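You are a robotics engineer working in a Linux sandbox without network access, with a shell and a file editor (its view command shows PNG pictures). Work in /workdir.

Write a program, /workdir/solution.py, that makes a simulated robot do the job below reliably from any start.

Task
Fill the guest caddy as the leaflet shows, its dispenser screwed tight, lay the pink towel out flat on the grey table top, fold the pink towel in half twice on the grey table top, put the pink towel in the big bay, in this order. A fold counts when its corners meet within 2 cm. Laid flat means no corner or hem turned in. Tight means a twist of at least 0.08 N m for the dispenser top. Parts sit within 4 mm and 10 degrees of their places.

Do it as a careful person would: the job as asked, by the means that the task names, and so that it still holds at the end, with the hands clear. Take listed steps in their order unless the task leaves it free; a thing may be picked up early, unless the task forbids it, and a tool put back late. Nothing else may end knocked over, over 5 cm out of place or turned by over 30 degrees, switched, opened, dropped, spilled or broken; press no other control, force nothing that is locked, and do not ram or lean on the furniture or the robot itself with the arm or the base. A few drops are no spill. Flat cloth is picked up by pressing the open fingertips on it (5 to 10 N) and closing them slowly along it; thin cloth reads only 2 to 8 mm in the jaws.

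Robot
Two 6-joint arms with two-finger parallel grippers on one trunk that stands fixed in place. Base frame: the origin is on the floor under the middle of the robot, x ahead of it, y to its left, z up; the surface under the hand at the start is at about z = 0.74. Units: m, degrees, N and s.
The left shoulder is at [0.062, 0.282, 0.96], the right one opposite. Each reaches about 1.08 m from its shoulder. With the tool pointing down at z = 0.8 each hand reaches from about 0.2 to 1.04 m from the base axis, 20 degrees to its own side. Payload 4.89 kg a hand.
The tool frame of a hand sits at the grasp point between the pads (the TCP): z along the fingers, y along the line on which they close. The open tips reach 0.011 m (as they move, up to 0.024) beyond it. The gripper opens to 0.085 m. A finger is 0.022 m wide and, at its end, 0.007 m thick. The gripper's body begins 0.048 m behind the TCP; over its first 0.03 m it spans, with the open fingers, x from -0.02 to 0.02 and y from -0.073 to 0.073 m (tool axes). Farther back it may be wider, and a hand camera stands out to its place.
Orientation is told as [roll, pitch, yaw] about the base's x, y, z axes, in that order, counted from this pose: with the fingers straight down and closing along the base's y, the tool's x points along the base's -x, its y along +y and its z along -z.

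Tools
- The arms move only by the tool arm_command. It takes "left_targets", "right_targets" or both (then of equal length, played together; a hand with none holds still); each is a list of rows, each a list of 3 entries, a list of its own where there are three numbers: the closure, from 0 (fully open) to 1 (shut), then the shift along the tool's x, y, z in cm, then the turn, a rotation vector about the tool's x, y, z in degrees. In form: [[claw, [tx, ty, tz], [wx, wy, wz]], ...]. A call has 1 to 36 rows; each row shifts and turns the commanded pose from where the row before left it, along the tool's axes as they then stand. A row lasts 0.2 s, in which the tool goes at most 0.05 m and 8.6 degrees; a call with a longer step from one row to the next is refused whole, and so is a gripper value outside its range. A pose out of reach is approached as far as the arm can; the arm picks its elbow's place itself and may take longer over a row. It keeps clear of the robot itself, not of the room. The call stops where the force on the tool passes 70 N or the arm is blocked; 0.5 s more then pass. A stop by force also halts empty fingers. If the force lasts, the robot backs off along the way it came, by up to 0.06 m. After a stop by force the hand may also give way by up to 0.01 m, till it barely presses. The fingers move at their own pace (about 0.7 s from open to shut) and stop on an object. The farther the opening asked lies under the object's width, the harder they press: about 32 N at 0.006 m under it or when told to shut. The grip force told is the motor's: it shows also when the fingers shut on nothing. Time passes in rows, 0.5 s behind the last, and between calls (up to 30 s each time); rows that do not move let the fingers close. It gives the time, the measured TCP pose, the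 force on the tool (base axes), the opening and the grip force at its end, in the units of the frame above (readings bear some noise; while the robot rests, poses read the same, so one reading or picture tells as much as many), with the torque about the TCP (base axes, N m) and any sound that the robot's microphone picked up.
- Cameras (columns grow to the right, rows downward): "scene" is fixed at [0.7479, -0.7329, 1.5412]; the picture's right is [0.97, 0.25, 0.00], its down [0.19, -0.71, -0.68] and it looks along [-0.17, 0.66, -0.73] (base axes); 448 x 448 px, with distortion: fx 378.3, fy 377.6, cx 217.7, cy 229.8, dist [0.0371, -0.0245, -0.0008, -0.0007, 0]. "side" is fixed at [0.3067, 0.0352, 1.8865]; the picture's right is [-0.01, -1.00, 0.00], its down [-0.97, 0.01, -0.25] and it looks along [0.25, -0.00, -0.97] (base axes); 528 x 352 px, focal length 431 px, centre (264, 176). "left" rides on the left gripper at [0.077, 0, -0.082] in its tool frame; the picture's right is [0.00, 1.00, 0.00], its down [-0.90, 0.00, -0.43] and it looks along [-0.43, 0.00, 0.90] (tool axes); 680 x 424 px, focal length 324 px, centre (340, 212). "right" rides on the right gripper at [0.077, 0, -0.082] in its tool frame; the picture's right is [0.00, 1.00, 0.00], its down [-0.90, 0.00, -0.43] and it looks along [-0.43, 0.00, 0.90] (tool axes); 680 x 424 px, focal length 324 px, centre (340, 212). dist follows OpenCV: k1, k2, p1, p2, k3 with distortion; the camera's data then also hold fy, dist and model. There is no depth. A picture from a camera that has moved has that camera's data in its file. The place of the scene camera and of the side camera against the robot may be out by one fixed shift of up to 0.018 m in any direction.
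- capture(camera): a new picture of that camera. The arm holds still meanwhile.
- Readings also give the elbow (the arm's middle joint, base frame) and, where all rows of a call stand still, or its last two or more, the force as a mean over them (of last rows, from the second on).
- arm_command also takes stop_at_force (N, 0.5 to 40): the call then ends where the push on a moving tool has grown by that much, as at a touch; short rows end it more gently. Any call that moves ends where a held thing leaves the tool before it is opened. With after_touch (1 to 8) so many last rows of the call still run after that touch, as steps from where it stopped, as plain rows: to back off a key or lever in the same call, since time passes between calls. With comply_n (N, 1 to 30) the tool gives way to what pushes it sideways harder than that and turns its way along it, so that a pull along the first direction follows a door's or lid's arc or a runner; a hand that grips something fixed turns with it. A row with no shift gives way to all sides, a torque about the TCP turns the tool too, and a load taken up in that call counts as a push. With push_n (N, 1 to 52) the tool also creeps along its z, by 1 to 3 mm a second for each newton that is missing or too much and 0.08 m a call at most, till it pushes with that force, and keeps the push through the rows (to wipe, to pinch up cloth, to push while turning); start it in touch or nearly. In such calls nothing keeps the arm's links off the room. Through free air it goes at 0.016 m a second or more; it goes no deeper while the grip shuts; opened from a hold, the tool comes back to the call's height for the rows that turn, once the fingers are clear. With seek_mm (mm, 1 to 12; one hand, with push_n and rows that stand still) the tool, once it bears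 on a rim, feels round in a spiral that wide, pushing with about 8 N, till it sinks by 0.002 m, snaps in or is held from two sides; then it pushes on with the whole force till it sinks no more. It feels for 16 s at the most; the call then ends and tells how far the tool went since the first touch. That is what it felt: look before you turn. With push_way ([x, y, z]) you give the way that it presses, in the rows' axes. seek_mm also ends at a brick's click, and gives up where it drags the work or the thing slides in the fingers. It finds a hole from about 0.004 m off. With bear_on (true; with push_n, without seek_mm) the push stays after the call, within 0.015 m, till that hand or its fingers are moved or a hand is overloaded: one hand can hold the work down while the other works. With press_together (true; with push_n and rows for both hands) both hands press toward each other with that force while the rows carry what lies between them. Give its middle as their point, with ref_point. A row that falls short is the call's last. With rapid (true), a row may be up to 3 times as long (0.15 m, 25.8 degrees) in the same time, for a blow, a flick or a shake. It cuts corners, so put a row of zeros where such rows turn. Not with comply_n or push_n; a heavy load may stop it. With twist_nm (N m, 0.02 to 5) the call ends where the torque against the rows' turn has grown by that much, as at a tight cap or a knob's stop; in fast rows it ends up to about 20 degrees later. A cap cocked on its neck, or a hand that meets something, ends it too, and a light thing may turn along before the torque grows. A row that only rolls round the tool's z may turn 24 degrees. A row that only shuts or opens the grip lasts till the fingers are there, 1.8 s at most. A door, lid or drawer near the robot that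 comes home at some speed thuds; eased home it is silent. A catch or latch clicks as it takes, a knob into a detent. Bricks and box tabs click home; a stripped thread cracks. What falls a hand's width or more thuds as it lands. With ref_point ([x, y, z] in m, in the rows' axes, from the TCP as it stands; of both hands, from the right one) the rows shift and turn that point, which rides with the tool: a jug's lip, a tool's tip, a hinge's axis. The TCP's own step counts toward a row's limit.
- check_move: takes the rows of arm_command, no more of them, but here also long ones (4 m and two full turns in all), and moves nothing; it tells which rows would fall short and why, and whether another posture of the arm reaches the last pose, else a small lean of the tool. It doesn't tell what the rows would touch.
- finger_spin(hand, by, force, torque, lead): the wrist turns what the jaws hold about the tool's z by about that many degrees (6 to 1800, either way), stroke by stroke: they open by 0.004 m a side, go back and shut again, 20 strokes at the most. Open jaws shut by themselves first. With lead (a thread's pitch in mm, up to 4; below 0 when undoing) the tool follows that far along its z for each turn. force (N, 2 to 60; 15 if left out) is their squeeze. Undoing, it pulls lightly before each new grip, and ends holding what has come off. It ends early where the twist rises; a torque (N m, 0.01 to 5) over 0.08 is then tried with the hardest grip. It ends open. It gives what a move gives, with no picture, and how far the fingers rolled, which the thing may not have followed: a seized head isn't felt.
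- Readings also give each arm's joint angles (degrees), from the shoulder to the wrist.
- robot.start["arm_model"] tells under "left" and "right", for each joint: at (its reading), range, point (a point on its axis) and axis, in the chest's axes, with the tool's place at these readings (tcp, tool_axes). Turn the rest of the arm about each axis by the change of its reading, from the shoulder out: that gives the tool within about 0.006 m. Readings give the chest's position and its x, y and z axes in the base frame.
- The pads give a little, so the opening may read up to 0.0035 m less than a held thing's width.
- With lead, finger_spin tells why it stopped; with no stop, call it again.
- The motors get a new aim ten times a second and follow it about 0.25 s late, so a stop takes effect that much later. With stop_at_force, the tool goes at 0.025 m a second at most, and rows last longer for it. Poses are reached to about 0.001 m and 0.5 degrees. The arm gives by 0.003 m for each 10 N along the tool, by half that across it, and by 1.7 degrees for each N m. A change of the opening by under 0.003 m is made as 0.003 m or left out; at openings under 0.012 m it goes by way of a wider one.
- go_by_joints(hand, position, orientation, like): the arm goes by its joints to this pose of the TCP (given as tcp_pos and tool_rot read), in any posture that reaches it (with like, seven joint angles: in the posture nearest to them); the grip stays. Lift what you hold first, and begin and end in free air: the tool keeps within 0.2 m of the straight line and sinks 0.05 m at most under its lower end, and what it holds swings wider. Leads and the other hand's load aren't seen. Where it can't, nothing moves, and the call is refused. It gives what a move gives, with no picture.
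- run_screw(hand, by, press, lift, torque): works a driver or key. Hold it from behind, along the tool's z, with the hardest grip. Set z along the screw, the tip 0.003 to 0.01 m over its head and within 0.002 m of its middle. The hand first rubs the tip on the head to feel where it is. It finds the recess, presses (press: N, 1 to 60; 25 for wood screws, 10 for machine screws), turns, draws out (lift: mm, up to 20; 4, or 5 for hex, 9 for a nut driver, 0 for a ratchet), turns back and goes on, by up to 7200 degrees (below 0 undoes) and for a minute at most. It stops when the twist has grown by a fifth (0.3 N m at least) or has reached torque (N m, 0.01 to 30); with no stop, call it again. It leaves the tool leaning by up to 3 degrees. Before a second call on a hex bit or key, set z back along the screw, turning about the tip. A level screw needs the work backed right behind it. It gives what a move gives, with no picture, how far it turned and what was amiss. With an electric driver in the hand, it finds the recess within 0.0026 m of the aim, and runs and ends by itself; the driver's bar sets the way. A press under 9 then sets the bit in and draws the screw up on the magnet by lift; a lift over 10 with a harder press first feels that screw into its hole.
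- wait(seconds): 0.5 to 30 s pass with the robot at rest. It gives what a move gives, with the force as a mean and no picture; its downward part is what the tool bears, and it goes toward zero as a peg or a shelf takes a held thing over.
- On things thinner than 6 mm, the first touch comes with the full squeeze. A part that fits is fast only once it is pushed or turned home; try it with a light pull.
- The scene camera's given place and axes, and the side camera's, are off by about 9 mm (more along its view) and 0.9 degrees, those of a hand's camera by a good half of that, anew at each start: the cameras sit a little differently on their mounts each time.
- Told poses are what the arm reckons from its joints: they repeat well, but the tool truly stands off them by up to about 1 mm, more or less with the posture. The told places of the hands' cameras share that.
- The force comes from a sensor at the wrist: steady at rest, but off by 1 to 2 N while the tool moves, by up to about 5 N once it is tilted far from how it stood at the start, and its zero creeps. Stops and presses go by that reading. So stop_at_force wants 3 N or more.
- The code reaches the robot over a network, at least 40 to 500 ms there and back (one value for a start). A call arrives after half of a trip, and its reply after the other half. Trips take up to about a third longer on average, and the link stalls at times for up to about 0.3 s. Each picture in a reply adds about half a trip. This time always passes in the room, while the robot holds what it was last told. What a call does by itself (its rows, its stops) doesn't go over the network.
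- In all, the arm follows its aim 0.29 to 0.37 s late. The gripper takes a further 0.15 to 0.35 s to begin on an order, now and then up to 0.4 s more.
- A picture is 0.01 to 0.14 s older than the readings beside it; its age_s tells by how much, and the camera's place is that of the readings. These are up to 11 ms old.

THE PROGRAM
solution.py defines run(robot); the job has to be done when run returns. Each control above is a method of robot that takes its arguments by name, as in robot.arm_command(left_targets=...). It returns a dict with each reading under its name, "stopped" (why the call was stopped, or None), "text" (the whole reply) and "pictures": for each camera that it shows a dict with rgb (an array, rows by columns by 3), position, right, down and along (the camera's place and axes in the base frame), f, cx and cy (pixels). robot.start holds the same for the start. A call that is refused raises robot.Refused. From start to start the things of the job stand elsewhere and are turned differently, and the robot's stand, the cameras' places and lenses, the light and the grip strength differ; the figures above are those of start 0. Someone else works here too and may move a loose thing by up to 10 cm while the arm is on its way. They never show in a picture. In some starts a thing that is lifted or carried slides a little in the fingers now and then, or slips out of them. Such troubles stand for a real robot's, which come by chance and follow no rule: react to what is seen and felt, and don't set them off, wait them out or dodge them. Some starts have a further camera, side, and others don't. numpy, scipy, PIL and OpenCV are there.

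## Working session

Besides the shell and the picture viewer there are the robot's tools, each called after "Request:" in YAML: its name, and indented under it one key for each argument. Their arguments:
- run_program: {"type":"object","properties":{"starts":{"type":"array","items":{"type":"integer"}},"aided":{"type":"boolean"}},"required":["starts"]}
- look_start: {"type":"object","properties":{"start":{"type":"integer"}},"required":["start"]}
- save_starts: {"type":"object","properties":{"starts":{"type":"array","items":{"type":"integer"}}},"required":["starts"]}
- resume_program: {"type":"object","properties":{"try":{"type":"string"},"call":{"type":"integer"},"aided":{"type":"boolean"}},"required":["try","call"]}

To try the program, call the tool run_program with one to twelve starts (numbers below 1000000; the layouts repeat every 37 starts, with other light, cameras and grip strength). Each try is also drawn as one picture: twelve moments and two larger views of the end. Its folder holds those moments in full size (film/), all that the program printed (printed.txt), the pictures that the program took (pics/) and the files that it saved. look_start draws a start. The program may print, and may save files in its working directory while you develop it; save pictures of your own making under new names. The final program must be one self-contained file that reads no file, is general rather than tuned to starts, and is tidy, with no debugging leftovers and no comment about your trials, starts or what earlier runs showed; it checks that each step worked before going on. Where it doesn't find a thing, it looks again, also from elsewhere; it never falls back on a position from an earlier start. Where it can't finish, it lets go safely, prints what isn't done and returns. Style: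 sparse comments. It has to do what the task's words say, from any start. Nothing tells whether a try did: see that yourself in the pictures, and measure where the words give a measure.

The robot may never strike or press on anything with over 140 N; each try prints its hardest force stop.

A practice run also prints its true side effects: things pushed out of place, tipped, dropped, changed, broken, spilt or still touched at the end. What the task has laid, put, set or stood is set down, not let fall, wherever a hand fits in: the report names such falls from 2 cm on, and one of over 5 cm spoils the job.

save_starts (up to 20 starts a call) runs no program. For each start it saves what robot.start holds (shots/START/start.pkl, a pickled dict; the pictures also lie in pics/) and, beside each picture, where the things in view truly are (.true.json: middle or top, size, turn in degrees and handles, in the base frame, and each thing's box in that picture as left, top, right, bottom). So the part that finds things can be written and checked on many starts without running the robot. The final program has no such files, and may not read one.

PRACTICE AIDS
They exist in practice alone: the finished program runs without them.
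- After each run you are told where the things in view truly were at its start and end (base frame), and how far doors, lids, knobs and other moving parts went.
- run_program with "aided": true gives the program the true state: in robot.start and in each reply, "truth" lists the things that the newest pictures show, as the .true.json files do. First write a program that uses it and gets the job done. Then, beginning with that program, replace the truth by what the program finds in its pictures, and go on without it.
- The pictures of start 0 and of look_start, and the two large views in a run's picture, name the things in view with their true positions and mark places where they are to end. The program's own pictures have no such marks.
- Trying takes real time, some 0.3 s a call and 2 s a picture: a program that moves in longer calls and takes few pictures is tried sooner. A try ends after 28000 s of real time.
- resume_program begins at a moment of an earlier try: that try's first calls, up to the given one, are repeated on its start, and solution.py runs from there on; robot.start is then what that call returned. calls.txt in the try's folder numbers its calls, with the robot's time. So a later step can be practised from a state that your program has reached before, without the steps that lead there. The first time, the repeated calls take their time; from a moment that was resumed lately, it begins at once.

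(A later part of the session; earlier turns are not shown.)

```bash
cd /workdir; cat src/h_towel.py
```

```text
AWAY, LEFT = vec(1, 0, 0), vec(0, 1, 0)
HANG, ZONE = 0.235, 0.47
HEM, ASIDE = 0.008, 0.018


class Bite:
    """A pinch near a tip of the cloth, which lies this way from it.

    At an edge the outer finger starts at the offset and closes inward; with no offset both close on the tip itself.
    The tool may lean about the closing line, and tilt so that the outer finger scoops under a thick edge.
    """

    def __init__(self, tip, way, inward, offset, yaw, opening, layers=1, lean=0, tilt=0):
        self.tip, self.inward, self.offset, self.yaw, self.lean, self.tilt = tip, inward, offset, yaw, lean, tilt
        self.twist, self.opening, self.layers = yaw - bearing(way), opening, layers

    @property
    def travel(self):
        """The tool's way while it closes."""
        return rot(np.cross(UP, self.inward) * self.tilt) @ self.inward * self.opening / 2 * (self.offset is not None)

    def pose(self, hand):
        height = 0.0035 * self.layers + 0.006 + abs(self.lean) / 6000 - self.travel[2] / 2
        tips = at(self.tip if self.offset is None else self.tip + self.offset + self.travel, TABLE + height)
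        R = rot(np.cross(self.inward, UP) * self.tilt) @ rot(self.inward * self.lean) @ tool(self.yaw)
        R = hand.eased(tips + 0.02 * UP, R, self.inward)
        return Pose(tips - R[:, 2] * tip_reach(self.opening), R)

    def carried(self, hand, tips, way):
        """The tool's pose when the cloth leaves the jaws this way."""
        R = rot(way * self.lean) @ tool(bearing(way) + self.twist)
        R = hand.eased(tips - R[:, 2] * tip_reach(0), R)
        return Pose(tips + abs(self.lean) / 6000 * UP - R[:, 2] * tip_reach(0), R)


class Handling(Job):
    """Looking at, pinching and carrying cloth."""

    def tips(self, hand):
        return hand.pose(0, 0, tip_reach(hand.gap))

    def holds(self, hand):
        return hand.claw > 0.99 and hand.gap > 0.001

    def way(self, hand):
        """The way that the cloth leaves the jaws."""
        return heading(yaw_of(hand.R) - hand.bite.twist)

    def carry(self, *stations, step=0.04):
        """Take hands through stations, each {hand: (finger tips, way that the cloth leaves the jaws)}."""
        paths, last = {h: [] for h in stations[0]}, {h: h.pose for h in stations[0]}
        for station in stations:
            goals = {h: h.bite.carried(h, *place) for h, place in station.items()}
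            shares = (0.5, 1) if max(norm(rotvec(last[h].R.T @ q.R)) for h, q in goals.items()) > 40 else (1,)
            for h, q in goals.items():
                paths[h] += [(s.p, s.R) for s in h.sweep(last[h], q, shares)]
            last = goals
        stop = self.body.play(paths, step=step)
        for h in paths: show(self.body, 'carry', h, last[h].p)  #D
        if stop or min(h.gap for h in paths) < 0.001:
            raise Failed(f'the towel was lost or caught ({stop})')

    def raised(self, hands, *heights):
        """Stations straight above the hands."""
        return [{h: (self.tips(h) + z * UP, self.way(h)) for h in hands} for z in heights]

    def hover(self, goals):
        """Take hands to poses through the free air over the table; an idle hand makes way."""
        for h in self.hands:
            if h not in goals and not self.holds(h) and norm(h.p - self.rest(h).p) > 0.02:
                goals[h] = (self.rest(h), 0.0)
        paths = {}
        for h, (goal, claw) in goals.items():
            level = max(min(h.p[2], goal.p[2]), TABLE + (0.14 if norm((goal.p - h.p)[:2]) > 0.06 else 0))
            if max(h.p[1], goal.p[1]) > self.room.caddy.p[1] - 0.02:
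                level = max(level, TABLE + 0.23)
            way = h.sweep(h.pose, goal, (0, 0.5, 1))
            paths[h] = [(at(q.p, max(q.p[2], level)), q.R, claw) for q in way] + [(goal.p, goal.R)]
        stop = self.body.play(paths) if paths else None
        if stop:
            raise Failed(f'the arm stopped on its way ({stop})')

    def outline(self, hand, target, distance, z=CLOTH):
        """Look down on the towel; the target appears just above the fingers."""
        poses = [aimed(at(target, TABLE) + 0.21 * distance * AWAY, tool(0, pitch), distance) for pitch in (16, 6, -4, 26, -14, -24)]
        self.hover({hand: (next((q for q in poses if hand.reaches(q)), poses[2]), 0.0)})
        outline = Outline(self.look(hand), z)
        towel_log(outline)  #D
        return outline

    def can_pinch(self, hand, bite):
        try:
            pose = bite.pose(hand)
        except Failed:
            return False
        cloud = pose(gripper_cloud(bite.opening))
        return (self.room.clearance(cloud[cloud[:, 2] > TABLE + 0.02]) > 0.002
                and (not self.holds(self.other(hand)) or self.body.apart({hand: pose + 0.06 * UP}) > 0.02))

    def handiest(self, hand, tip, way, later, choices, opening, layers=1):
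        """Of the choices (way to close, offset), the best pinch for cloth that is to lie another way later; or None."""
        bites = [Bite(tip, way, inward, offset, bearing(inward) + side, opening, layers) for inward, offset in choices for side in (90, -90)]
        bites.sort(key=lambda b: wrap(b.yaw - hand.swing(tip)) ** 2 + 2 * wrap(bearing(later) + b.twist + 15 * hand.sign) ** 2)
        return next((b for b in bites if self.can_pinch(hand, b)), None)

    def bite(self, hand, corner, later, partner=None):
        """A pinch at a corner. Cloth buckles best along a hem; if possible, that toward a partner corner."""
        hems = [rz(turn) @ corner.inward for turn in (45, -45)]
        choices = [(a, HEM * a + ASIDE * b) for a, b in (hems, hems[::-1])]
        first = [] if partner is None else [max(choices, key=lambda c: c[0] @ (partner - corner.tip))]
        return (self.handiest(hand, corner.tip, corner.inward, later, first, V['open'])
                or self.handiest(hand, corner.tip, corner.inward, later, choices, V['open']))

    def pinch(self, bites):
        """Press the open finger tips on the cloth and close them along it; returns the hands that missed."""
        starts = {h: b.pose(h) for h, b in bites.items()}
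        press = 7 if max(b.layers for b in bites.values()) == 1 else 10
        self.hover({h: (q + 0.03 * UP, claw_for(bites[h].opening)) for h, q in starts.items()})
        stop = self.body.play({h: [(q.p + 0.008 * UP,), (q.p,)] for h, q in starts.items()}, step=0.012)
        stop = stop or self.body.play({h: [(None,)] * 6 for h in bites}, push_n=press)
        shares = np.r_[np.linspace(0, 1, round(max(b.opening for b in bites.values()) / 0.005) + 1)[1:], 1, 1]
        stop = stop or self.body.play({h: [(h.p + t * b.travel, None, claw_for((1 - t) * b.opening)) for t in shares]
                                       for h, b in bites.items()}, push_n=press)
        for h, b in bites.items():
            h.bite = b
            show(self.body, 'pinch %.0f c%d' % (b.opening * 1000, which(b.tip)), h, starts[h].p); log('  at', h.side[0], self.tips(h) * 1000)  #D
        missed = [h for h, b in bites.items() if stop or not 0.0007 + 0.0015 * b.layers < h.gap < 0.01 + 0.005 * b.layers]
        if missed:
            self.release(missed)
        return missed

    def take(self, bites):
        """Pinch up the cloth; a hand that misses looks again and bites wider."""
        if not all(bites.values()):
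            raise Failed('the cloth is out of reach')
        for _ in range(3):
            bites = {h: bites[h] for h in self.pinch(bites)}
            if not bites:
                return
            for h, b in bites.items():
                b.opening = min(b.opening + 0.009, 0.08)
                if b.offset is not None:
                    corners = self.outline(h, b.tip + 0.02 * AWAY, 0.28).corners
                    b.tip = min([c.tip for c in corners if norm(c.tip - b.tip) < 0.04] or [b.tip], key=lambda p: norm(p - b.tip))
                    b.offset = b.offset + 0.003 * b.inward
        raise Failed('the cloth could not be pinched')

    def release(self, hands, press=0, cramped=False):
        """Open by the outer finger, so that the pinched ridge falls flat, and lift off."""
        paths = {}
        for h in hands:
            wider = 0.022 if cramped else h.bite.opening - h.gap
            out = unit(at(h.R[:, 1], 0)) * np.sign(wrap(h.bite.yaw - bearing(h.bite.inward))) * wider / 2
            shares = np.r_[0, 0, 0, 0, np.linspace(0, 1, 9), 1, 1] if press else (0.25, 0.5, 0.75, 1, 1, 1)
            paths[h] = [(h.p + t * out, None, claw_for(h.gap + t * wider) if t else 1.0) for t in shares]
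            away = ((1, 0.02), (1, 0.06)) if cramped or press else ((1.3, 0.02), (1.4, 0.06)) if h.bite.offset is not None else ((1.5, 0.004), (1.9, 0.012), (1.9, 0.06))
            paths[h] += [(h.p + t * out + z * UP,) for t, z in away]
        if press:
            self.body.play({h: p[:-2] for h, p in paths.items()}, push_n=press)
            for h in hands: show(self.body, 'pressed', h)  #D
            paths = {h: p[-2:] for h, p in paths.items()}
        self.body.play(paths, step=0.021)

    def drop(self):
        """Set down what is still held of the towel, drawn out so that a corner shows."""
        held, c = [h for h in self.hands if self.holds(h)], self.centre
        if len(held) == 2:
            self.release([self.right])
        self.hover({})
        if held:
            hand, way = held[0], -held[0].sign * LEFT
            self.carry(*self.raised([hand], 0.03), *[{hand: (c + d * way + z * UP, way)} for d, z in
                                                     ((0.1, 0.36), (0.17, 0.36), (0.14, 0.28), (0.02, 0.15), (-0.13, 0.025))])
            self.release([hand])

    def nudge(self, hand, face, way, shift):
        """Slide a thing along by pushing on its face with the flanks of both fingers."""
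        p = face - 0.011 * way + (0.003 + tip_reach(0.085)) * UP
        R = hand.eased(p, tool(bearing(way) % 180), AWAY)
        self.hover({hand: (Pose(p - 0.008 * way + 0.04 * UP, R), 0.0)})
        self.body.go(hand, (p - 0.008 * way,), step=0.014)
        self.body.go(hand, (p + shift * way,), step=0.005, stop_at_force=25)
        show(self.body, 'nudge', hand)  #D
        moved = (hand.p - p) @ way * way
        self.body.go(hand, (hand.p - 0.006 * way,), (hand.p - 0.006 * way + 0.06 * UP,))
        return moved

    def free_band(self):
        """The levels y between which the table is free of the board and the caddy."""
        return self.room.board(0, 0.085, 0)[1], self.room.caddy(vec(-1, 1)[:, None] * (0.13, 0, 0) - (0, 0.14, 0))[:, 1].min()

    def ease_caddy(self):
        """Where the towel would be cramped, slide the empty caddy aside a little."""
        room, (low, high) = self.room, self.free_band()
        shift = min(ZONE - 0.03 - high + low, 0.035)
        if shift > 0.008:
            room.caddy += self.nudge(self.left, room.caddy(0, 0.0446, FLOOR + 0.005), room.caddy.R[:, 1], shift)

    def make_room(self):
        """Slide the board aside a little and mark out where the towel is to lie."""
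        room, (low, high) = self.room, self.free_band()
        shift = min(ZONE - high + low, 0.04)
        if shift > 0.008:
            room.board = Pose(room.board.p + self.nudge(self.right, room.board(0, 0.085, 0), -room.caddy.R[:, 1], shift), room.caddy.R)
        low, high = self.free_band()
        self.near, self.far = room.caddy.p[0] - 0.18, room.caddy.p[0] + 0.15
        if room.leaflet:
            foot = room.leaflet(np.linspace(-0.21, 0.21, 15)[:, None] * LEFT)
            self.far = min(foot[foot[:, 1] < high + 0.02, 0], default=self.far)
        x = min(self.far - SHORT / 2 - 0.045, max(0.49, (self.near + self.far) / 2))
        self.centre = vec(x, min(max((low + high) / 2, high - ZONE / 2), high - LONG / 2 - 0.016), TABLE)
        log('zone', self.near, self.far, low, high, self.centre, shift)  #D


class Spreading(Handling):
    """Laying the towel out flat."""

    def stretch(self):
        """Draw the hands apart till the cloth between them is taut; returns its length."""
        n = min(34, int((0.49 - norm(self.tips(self.left) - self.tips(self.right))) / 0.007))
        rows = {h.side + '_targets': [[1.0, (h.R.T @ LEFT * h.sign * d).tolist(), [0, 0, 0]] for d in [0.35] * max(n, 1) + [-0.4]] for h in self.hands}
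        self.body.call('arm_command', **rows, stop_at_force=3.5, after_touch=1)
        if min(h.gap for h in self.hands) < 0.001:
            raise Failed('the towel slipped')
        return norm(self.tips(self.left) - self.tips(self.right))

    def lift(self, x, z, ways):
        """Raise the two held corners side by side and pull the cloth between them taut."""
        apart = np.clip(norm(self.tips(self.left) - self.tips(self.right)), 0.26, 0.39)
        self.carry({h: (self.tips(h) + 0.05 * UP - h.sign * 0.005 * LEFT, self.way(h)) for h in self.hands},
                   {h: (vec(x, self.centre[1] + h.sign * apart / 2, z), way) for h, way in zip(self.hands, ways)})
        return self.stretch()

    def drape(self, start, end, hang, ways, low):
        """Lay the hanging cloth down so that it trails from the level x = start to the hands at x = end."""
        s = np.sign(end - start)
        path = [(start, hang + 0.02), (start + s * 0.035, hang - 0.015), (end - s * 0.4 * hang, 0.45 * hang + low),
                (end - s * 0.035, 0.02 + low), (end - s * 0.01, low + 0.002), (end, low)]
        aside = min(0, self.free_band()[1] - 0.03 - self.tips(self.left)[1])
        self.carry(*[{h: (vec(x, self.tips(h)[1] + aside, TABLE + z), way) for h, way in zip(self.hands, ways)} for x, z in path], step=0.025)

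    def lay_edge(self, s):
        """With the corners of a long edge in the hands, lift the towel and lay it out; s = 1 lays away from the robot."""
        ways = [unit(vec(-s, -h.sign, 0)) for h in self.hands]
        start = np.clip(self.centre[0] - s * (SHORT / 2 + 0.07), max(self.near - 0.03, 0.27), self.far)
        length = self.lift(start, TABLE + HANG + 0.05, ways)
        log('edge length', length, [round(wrap(h.bite.twist + bearing(w), 180)) for h, w in zip(self.hands, ways)])  #D
        peek(self)  #D
        self.drape(start, self.centre[0] + s * (SHORT / 2 - 0.035), HANG, ways, 0.008)
        self.release(self.hands, V['press'])

    def let_corner_go(self, hand):
        way = -hand.sign * LEFT
        self.carry({hand: (at(self.tips(hand), TABLE + 0.012) + 0.035 * way, way)})
        self.release([hand])

    def first_corner(self, heap):
        """Pinch a corner that stands out from the heap, with whichever hand suits; returns that hand."""
        options = [(heap.awkwardness(c, heading(55 * h.sign)) + 1.5 * (h is self.right) + sum(0.7 for p in self.bitten if norm(p - c.tip) < 0.03), h, c)
                   for h in self.hands for c in heap.corners + [heap.tip(heading(a)) for a in range(0, 360, 60)]]
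        for _, hand, corner in sorted(options, key=lambda o: o[0]):
            bite = self.bite(hand, corner, -hand.sign * LEFT)
            if bite:
                self.bitten.append(corner.tip)
                self.take({hand: bite})
                return hand
        raise Failed('no corner is within reach')

    def trail(self, hand):
        """Hang the towel from the held corner and drag it till a clean corner trails behind; returns that."""
        way, c = -hand.sign * LEFT, self.centre
        for turn in (0, 45, -45):
            self.hover({})
            self.carry(*self.raised([hand], 0.03, 0.1), {hand: (c + 0.15 * way + 0.51 * UP, rz(turn) @ way)})
            if turn:
                beat = (hand.R.T @ (7.5 * UP - 6 * way))
                self.body.call('arm_command', **{hand.side + '_targets': [[1.0, (beat * s).tolist(), [0, 0, 0]] for s in (1, -1, 0) * 3 + (0,)]}, rapid=True)
            self.carry(*[{hand: (c + way * d + z * UP, rz(turn) @ way)} for d, z in ((0.13, 0.46), (0.07, 0.41), (-0.1, 0.34), (-0.27, 0.27))])
            outline = self.outline(self.other(hand), c + 0.06 * way, 0.36)
            last = outline.tip(way)
            log('last', norm(last.tip - self.tips(hand)))  #D
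            if norm(last.tip - self.tips(hand)) < 0.335:
                raise Failed('what is held is no corner')
            corners = [q for q in outline.corners if (last.tip - q.tip) @ way < 0.09 and (q.tip - self.tips(hand)) @ way > 0.19]
            corner = min(corners + [last], key=lambda q: q.fault + (last.tip - q.tip) @ way / 0.2 + angle(q.inward, -way) / 200)
            log('trailing', corner.tip, corner.fault, norm(corner.tip - self.tips(hand)))  #D
            if corner.fault < 1.15:
                break
        return corner

    def open_out(self, heap):
        """From any corner: get hold of a long edge, if need be by way of a diagonal, and lay that out."""
        hand, c, ways = self.first_corner(heap), self.centre, (-LEFT, LEFT)
        other, corner = self.other(hand), self.trail(hand)
        self.take({other: self.bite(other, corner, hand.sign * LEFT)})
        s = np.sign(np.cross(self.tips(hand) - corner.tip, corner.inward)[2]) * hand.sign
        length = self.lift(c[0], TABLE + 0.28, ways)
        log('diagonal', length, s)  #D
        peek(self)  #D
        if length < 0.398:
            return self.lay_edge(s)
        start = min(self.far - 0.035, c[0] + 0.15)
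        self.drape(start, start - 0.25, 0.21, ways, 0.045)
        self.take_flap(vec(start - 0.11, c[1], 0))

    def take_flap(self, flaps):
        """Of the towel doubled along its diagonal, take the upper flap by its long edge and lay it out."""
        hand = self.left
        self.let_corner_go(hand)
        outline = self.outline(hand, flaps + 0.07 * LEFT - 0.03 * AWAY, 0.38)
        if outline.right_flap_on_top():
            log('right flap')  #D
            corner = self.outline(hand, flaps + (-0.09, 0.16, 0), 0.3).tip(heading(115))
            self.take({hand: self.bite(hand, corner, unit(vec(-1, -1, 0)), corner.tip + heading(-70))})
            hand = self.right
            self.let_corner_go(hand)
            outline = self.outline(hand, flaps - 0.05 * LEFT, 0.33)
        held = self.tips(self.other(hand))
        tips = [c for c in outline.corners if c.inward[0] < -0.6 and c.fault < 3] or [outline.tip(heading(18 * hand.sign))]
        corner = min(tips, key=lambda c: abs(norm(c.tip - held) - 0.36))
        self.take({hand: self.bite(hand, corner, unit(vec(-1, -hand.sign, 0)), held)})
        self.lay_edge(1)

    def take_long_edge(self, outline, last):
        """Pinch two corners that bound a long edge, rather not that held last; returns which way to lay it, or 0."""
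        pairs, slack = [], 1.8 if outline.share > 0.75 else 1
        for a in outline.corners:
            for b in outline.corners:
                along = a.tip - b.tip
                off = abs(angle(a.inward, -along) - 45) + abs(angle(b.inward, along) - 45)
                if (along[1] > 0.25 and abs(norm(along) - LONG) < 0.023 * slack and max(a.fault, b.fault) < 1.4 * slack and off < 28 * slack
                        and np.cross(along, a.inward)[2] * np.cross(along, b.inward)[2] > 0):
                    pairs.append((a.fault + b.fault + off / 20 + abs(norm(along) - LONG) / 0.01 + 1.5 * last * -a.inward[0], a, b))
        for _, a, b in sorted(pairs, key=lambda p: p[0]):
            s = np.sign(np.cross(a.tip - b.tip, a.inward)[2])
            bites = {h: self.bite(h, c, vec(-s, -h.sign, 0), d.tip) for h, c, d in zip(self.hands, (a, b), (b, a))}
            if all(bites.values()):
                self.take(bites)
                return s
        return 0

    def spread(self):
        """Work on the towel till it lies flat; returns its outline."""
        self.bitten, s = [], 0
        for _ in range(14):
            try:
                outline = self.outline(self.right, self.centre, 0.52)
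                if outline.is_flat():
                    return outline
                if NOW[0] > V.get('limit', 1e9): break  #D
                s = outline.share > 0.55 and self.take_long_edge(outline, s)
                self.lay_edge(s) if s else self.open_out(outline)
            except Failed as trouble:
                print(f'towel: {trouble}')
                log('FAILED', trouble)  #D
                self.drop()
        raise Failed('the towel could not be laid flat')
```

```bash
cd /workdir; cat src/i_fold.py src/j_run.py src/x_towel.py src/g_outline.py
```

```text
class Folding(Spreading):
    """Folding the towel and putting it away, with both hands on a fold."""

    def pair(self, ends, way, stations, offset, opening, layers, tilt=0):
        """Pinches for the hands at two places, in which the arms manage the stations (middle, way) together."""
        best = (99, None)
        for order in (ends, ends[::-1]):
            choices = []
            for h, p, q in zip(self.hands, order, order[::-1]):
                choices.append([])
                for side, lean in itertools.product((90, -90), (0, 12, 24, 34, -12, -24)):
                    bite = Bite(p, way, way, offset, bearing(way) + side, opening, layers, lean * np.sign(np.cross(way, UP) @ (p - q)), tilt)
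                    try:
                        poses = [bite.pose(h)] + [bite.carried(h, m + rz(bearing(w) - bearing(way)) @ (p - q) / 2, w) for m, w in stations]
                    except Failed:
                        continue
                    poses.append(poses[-1] + (0.06 * UP - 0.03 * stations[-1][1]))
                    rolls = [wrap(yaw_of(q.R) - h.swing(q(0, 0, -0.24))) for q in poses]
                    clouds = [q(gripper_cloud(gap)) for q, gap in zip(poses, [opening] + [0.01] * (len(poses) - 3) + [0.035, 0.035])]
                    room = min(self.room.clearance(c[c[:, 2] > TABLE + 0.033]) for c in clouds)
                    if np.abs(np.diff(rolls)).max() < 120 and room > 0.002:
                        leans = [abs(angle(q.R[:, 2], -UP) - tilt * (q is poses[0])) for q in poses]
                        cost = (max(leans) ** 2 / 500 + np.ptp(leans) / 20 + (max(np.abs(rolls)) / 170) ** 2 + tightness(room, 0.012)
                                + (not h.reaches(poses[-1])))
                        choices[-1].append((bite, cost, [h.balls(q) for q in poses]))
            for (a, first, one), (b, second, other) in itertools.product(*choices):
                apart = min(distance(*balls) for balls in zip(one, other))
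                cost = first + second + tightness(apart - 0.018, 0.03)
                if apart > 0.02 and cost < best[0]:
                    best = (cost, {self.left: a, self.right: b})
                    note = (apart, order is ends)  #D
        if not best[1]:
            raise Failed('the hands cannot take the towel together')
        log('pair', best[0], *note, *['%.0f/%.0f' % (wrap(b.yaw), b.lean) for b in best[1].values()])  #D
        return best[1]

    def shift(self, ends, way, lifting, laying, *bite):
        """Pinch the cloth at both ends of a line and take that line through stations (middle, way) that end on a surface."""
        self.take(self.pair(ends, way, lifting[1:] + laying[::3] + laying[-1:], *bite))
        span = (self.tips(self.left) - self.tips(self.right)) * (1, 1, 0)
        span += V['taut'] * unit(span)
        for stations, step in ((lifting[:1], 0.025), (lifting[1:], 0.025), (laying, 0.014)):
            self.carry(*[{h: (m + h.sign * rz(bearing(w) - bearing(way)) @ span / 2, w) for h in self.hands} for m, w in stations], step=step)
            if len(stations) > 1: peek(self)  #D
        self.release(self.hands, cramped=bite[0] is not None)
        self.hover({})

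    def halve(self, outline, foot, way, length, layers, P):
        """Lift the cloth by its middle line and lay both halves down together, their hems trailing this way."""
        tips = sorted((c.tip for c in outline.four()), key=lambda p: (p - outline.middle) @ np.cross(UP, way))
        log('  four', np.array(tips)[:, :2] * 1000)  #D
        ends = [(tips[0] + tips[1]) / 2, (tips[2] + tips[3]) / 2]
        along = unit(ends[1] - ends[0])
        way, level = np.cross(along, UP), way
        ends = [p + s * along + P['bias'] * way for p, s in zip(ends, P['aside'])]
        middle, hang, drag = at(sum(ends) / 2, TABLE), length / 2 - 0.012, P['drag']
        lifting = [(middle + z * UP, way) for z in (0.03, 0.07, hang + 0.035)] + [(foot + 0.03 * level + (hang + 0.025) * UP, level)]
        path = ((-0.025, hang + 0.01), (0, hang - 0.002), (0.7 * drag, hang - 0.012), (0.7 * drag + 0.35 * hang, 0.8 * hang),
                (0.7 * drag + 0.7 * hang, 0.48 * hang), (0.7 * drag + 0.93 * hang, max(0.17 * hang, P['low'] + 0.006)),
                (0.8 * drag + hang, P['low'] + 0.002), (drag + hang, P['low']))
        self.shift(ends, way, lifting, [(foot - d * level + z * UP, level) for d, z in path], None, P['open'], layers)
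        return self.outline(self.right, foot - (length / 4 + drag) * level, P['far'], CLOTH + 0.004 * layers)

    def stow(self, packet, level):
        """Lift the packet by its back, turn it, and draw it over the caddy's wall into the bay."""
        room, (pose, half), P = self.room, packet.box(), V['f3']
        log('  four', np.array([c.tip[:2] for c in packet.four()]) * 1000)  #D
        way, turned = pose.R[:, 0] * level[0], -room.caddy.R[:, 1]
        back = at(pose.p - half[0] * way, TABLE)
        ends = [back + s * (half[1] - ASIDE - 0.01) * pose.R[:, 1] for s in (1, -1)]
        deep = P['open'] * math.cos(math.radians(P['tilt'])) - P['edge']
        hang = 2 * half[0] - deep + 0.008
        middle, wall = back + deep * way, room.caddy(0, -0.1335, 0)
        high, above = (hang + 0.035) * UP, wall + 0.06 * turned
        lifting = [(middle + 0.03 * UP, way), (middle + 0.02 * way + 0.07 * UP, way), (middle + 0.04 * way + high, way)]
        lifting += [((1 - t) * (middle + 0.04 * way) + t * above + high, rz(t * wrap(bearing(turned) - bearing(way))) @ way) for t in (0.33, 0.67, 1)]
        path = ((-0.03, hang + 0.014), (0.015, hang + 0.012), (0.55 * hang, 0.02 + 0.65 * hang), (hang, 0.045), (hang + P['in'] - 0.004, P['low'] + 0.006), (hang + P['in'], P['low']))
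        self.shift(ends, way, lifting, [(wall - d * turned + z * UP, turned) for d, z in path], -P['edge'] * way, P['open'], 4, P['tilt'])
        return self.outline(self.left, room.caddy(0.0, BAY_Y - 0.02, 0), 0.4, CLOTH + 0.012)

    def finish(self):
        flat, (x, y, _) = self.spread(), self.centre
        piece = self.halve(flat, vec(x, y + 0.18, TABLE), LEFT, LONG, 1, V['f1'])
        packet = self.halve(piece, vec(min(self.far - 0.025, max(x + 0.13, 0.6)), piece.middle[1], TABLE), AWAY, SHORT, 2, V['f2'])
        self.stow(packet, AWAY)


class Whole(Filling, Folding):
    pass


def run(robot):
    job = Whole(robot)
    job.fill()

STARTS = {0.4156: 17, 0.6687: 54, 0.6346: 91, 0.6242: 128, 0.6366: 165, 0.6336: 202, 0.6166: 16, 0.6458: 53, 0.4121: 90, 0.5361: 33, 0.5704: 70, 0.543: 107}
def run(robot):
    job = Whole(robot)
    s = STARTS.get(round(robot.start['right_tcp_pos'][0], 4), 16); k = list(STARTS.values()).index(s)
    variant(k)
    log(s, V)
    job.survey()
    job.room.cloth[:] = 0
    try:
        job.ease_caddy()
        job.make_room()
        job.finish()
    except Failed as e:
        log('END', e)
def variant(k):
    V.update(limit=215, open=0.044, press=(0, 4)[k % 2], taut=(0.0, -0.003)[k // 6],
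             f1=dict(open=0.046, bias=0.0075, drag=0.04, low=0.007, aside=(0.018, -0.018), far=0.46),
             f2=dict(open=(0.05, 0.06)[k // 2 % 2], bias=0.008, drag=0.05, low=(0.012, 0.026)[k % 2], aside=(0.022, -0.028), far=0.36),
             f3={'open': (0.055, 0.065)[k // 3 % 2], 'edge': 0.004, 'in': 0.022, 'low': 0.026, 'tilt': (12, 22, 30)[k % 3]})


LONG, SHORT = 0.412, 0.27
CLOTH = TABLE + 0.003


class Corner:
    def __init__(self, tip, inward, fault):
        self.tip, self.inward, self.fault = tip, inward, fault


class Outline:
    """The towel's border in one picture, taken to lie on the level z."""

    def __init__(self, view, z=CLOTH):
        self.view = view
        mask = np.uint8(view.colour('pink') * view.clear > 0.5)
        mask = cv2.medianBlur(cv2.morphologyEx(mask, cv2.MORPH_CLOSE, np.ones((3, 3), np.uint8)), 3)
        blobs = [b for b in cv2.findContours(mask, cv2.RETR_EXTERNAL, cv2.CHAIN_APPROX_NONE)[0] if cv2.contourArea(b) > 1500]
        if not blobs:
            raise Failed('the towel is not to be seen')
        loop = view.ground(gaussian_filter1d(max(blobs, key=cv2.contourArea)[:, 0].astype(float), 1.2, axis=0, mode='wrap'), z)
        area = np.cross(loop, np.roll(loop, -1, axis=0))[:, 2].sum() / 2
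        self.points = resample(loop if area > 0 else loop[::-1], 0.002)[0]
        self.share, self.middle = abs(area) / (LONG * SHORT), self.points.mean(axis=0)
        self.real = sample(cv2.erode(view.clear, np.ones((7, 7), np.uint8)), view.project(self.points)) > 0.9
        self.whole = self.real.mean() > 0.98
        behind, ahead = (np.roll(self.points, n, axis=0) - self.points for n in (10, -10))
        inner = np.degrees(np.arctan2(np.cross(ahead, behind)[:, 2], (ahead * behind).sum(axis=1))) % 360
        sharpest = (inner < 135) & (inner == minimum_filter1d(inner, 21, mode='wrap'))
        self.corners = [self.corner(k) for k in np.flatnonzero(sharpest & (minimum_filter1d(self.real, 15, mode='wrap') > 0))]

    def corner(self, k):
        """The corner at a border point; its fault tells how unlike a corner of the hem it looks."""
        lines, crooked = [], 0
        for s in (1, -1):
            arm = self.points.take(k + s * np.arange(3, 20), axis=0, mode='wrap')
            middle = arm.mean(axis=0)
            _, sizes, axes = np.linalg.svd(arm - middle)
            lines.append((middle, axes[0] * np.sign(axes[0] @ (arm[-1] - arm[0]))))
            crooked += sizes[1] / 4
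        (p, a), (q, b) = lines
        meet = p + a * np.linalg.lstsq(np.c_[a, -b], q - p, rcond=None)[0][0]
        blunt = norm(meet - self.points[k])
        inward = unit(np.cross(UP, a - b) + a + b)
        return Corner(meet if blunt < 0.005 else self.points[k], inward, abs(angle(a, b) - 90) / 20 + blunt / 0.006 + crooked / 0.002)

    def awkwardness(self, corner, way):
        """Low for a clean corner that stands out from the heap, if possible this way."""
        return corner.fault + angle(corner.inward, self.middle - corner.tip) / 45 - (corner.tip - self.middle) @ way / 0.08

    def tip(self, way):
        """The corner that stands out farthest this way."""
        k = np.where(self.real, self.points @ way, -9).argmax()
        near = [c for c in self.corners if norm(c.tip - self.points[k]) < 0.02]
        return min(near, key=lambda c: c.fault) if near else self.corner(k)

    def seam(self, start, way):
        """How clearly an edge runs on over the cloth from a place, about this way."""
        along, across = np.arange(0.012, 0.075, 0.002)[:, None, None], np.arange(-0.012, 0.0121, 0.001)[:, None]
        best = 0
        for turn in range(-14, 15, 2):
            d = rz(turn) @ way
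            light = sample(self.view.light, self.view.project(start + along * d + across * np.cross(UP, d)))
            sharp = light - gaussian_filter1d(light, 3, axis=1)
            best = max(best, np.abs(np.median(sharp, axis=0))[5:-5].max())
        return best

    def right_flap_on_top(self):
        """Of the towel doubled along its diagonal, which flap lies uppermost."""
        right, left = self.tip(heading(-25)), self.tip(heading(25))
        between = self.points[(self.points[:, 1] > right.tip[1]) & (self.points[:, 1] < left.tip[1]) & self.real
                              & (self.points[:, 0] > min(left.tip[0], right.tip[0]) - 0.09)]
        if len(between) < 15:
            return True
        notch = between[((between - right.tip) @ np.cross(left.tip - right.tip, UP)).argmin()]
        return self.seam(notch, unit(notch - right.tip)) > self.seam(notch, unit(notch - left.tip))

    def beyond(self, place, way):
        """How far the border that faces this way lies beyond a place, or None."""
        facing = np.cross(np.roll(self.points, -3, axis=0) - np.roll(self.points, 3, axis=0), UP) @ way > 0.0105
        offsets = self.points - at(place, self.middle[2])
        near = self.real & facing & (np.abs(offsets @ way) < 0.035) & (np.abs(offsets @ np.cross(UP, way)) < 0.04)
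        return np.median(offsets[near] @ way) if near.sum() > 6 else None

    def box(self):
        """The enclosing rectangle: its pose, with x away from the robot, and its half sizes."""
        centre, size, turn = cv2.minAreaRect(np.float32(self.points[:, :2]))
        yaw = wrap(turn, 90)
        return Pose(at(centre, self.middle[2]), rz(yaw)), vec(*size[::1 if round((turn - yaw) / 90) % 2 == 0 else -1]) / 2

    def four(self):
        """The corners nearest to those of the rectangle: far left, near left, near right, far right."""
        pose, half = self.box()
        return [self.tip(pose.R @ unit(np.sign(p))) for p in frame(*half)]

    def is_flat(self):
        corners = self.four()
        tips = np.array([c.tip for c in corners])
        sides = np.linalg.norm(tips - np.roll(tips, -1, axis=0), axis=1) / (SHORT, LONG, SHORT, LONG)
        return (self.whole and (np.abs(sides - 1) < (0.04, 0.055) * 2).all() and max(c.fault for c in corners) < 2.2 and self.share > 0.99)
```

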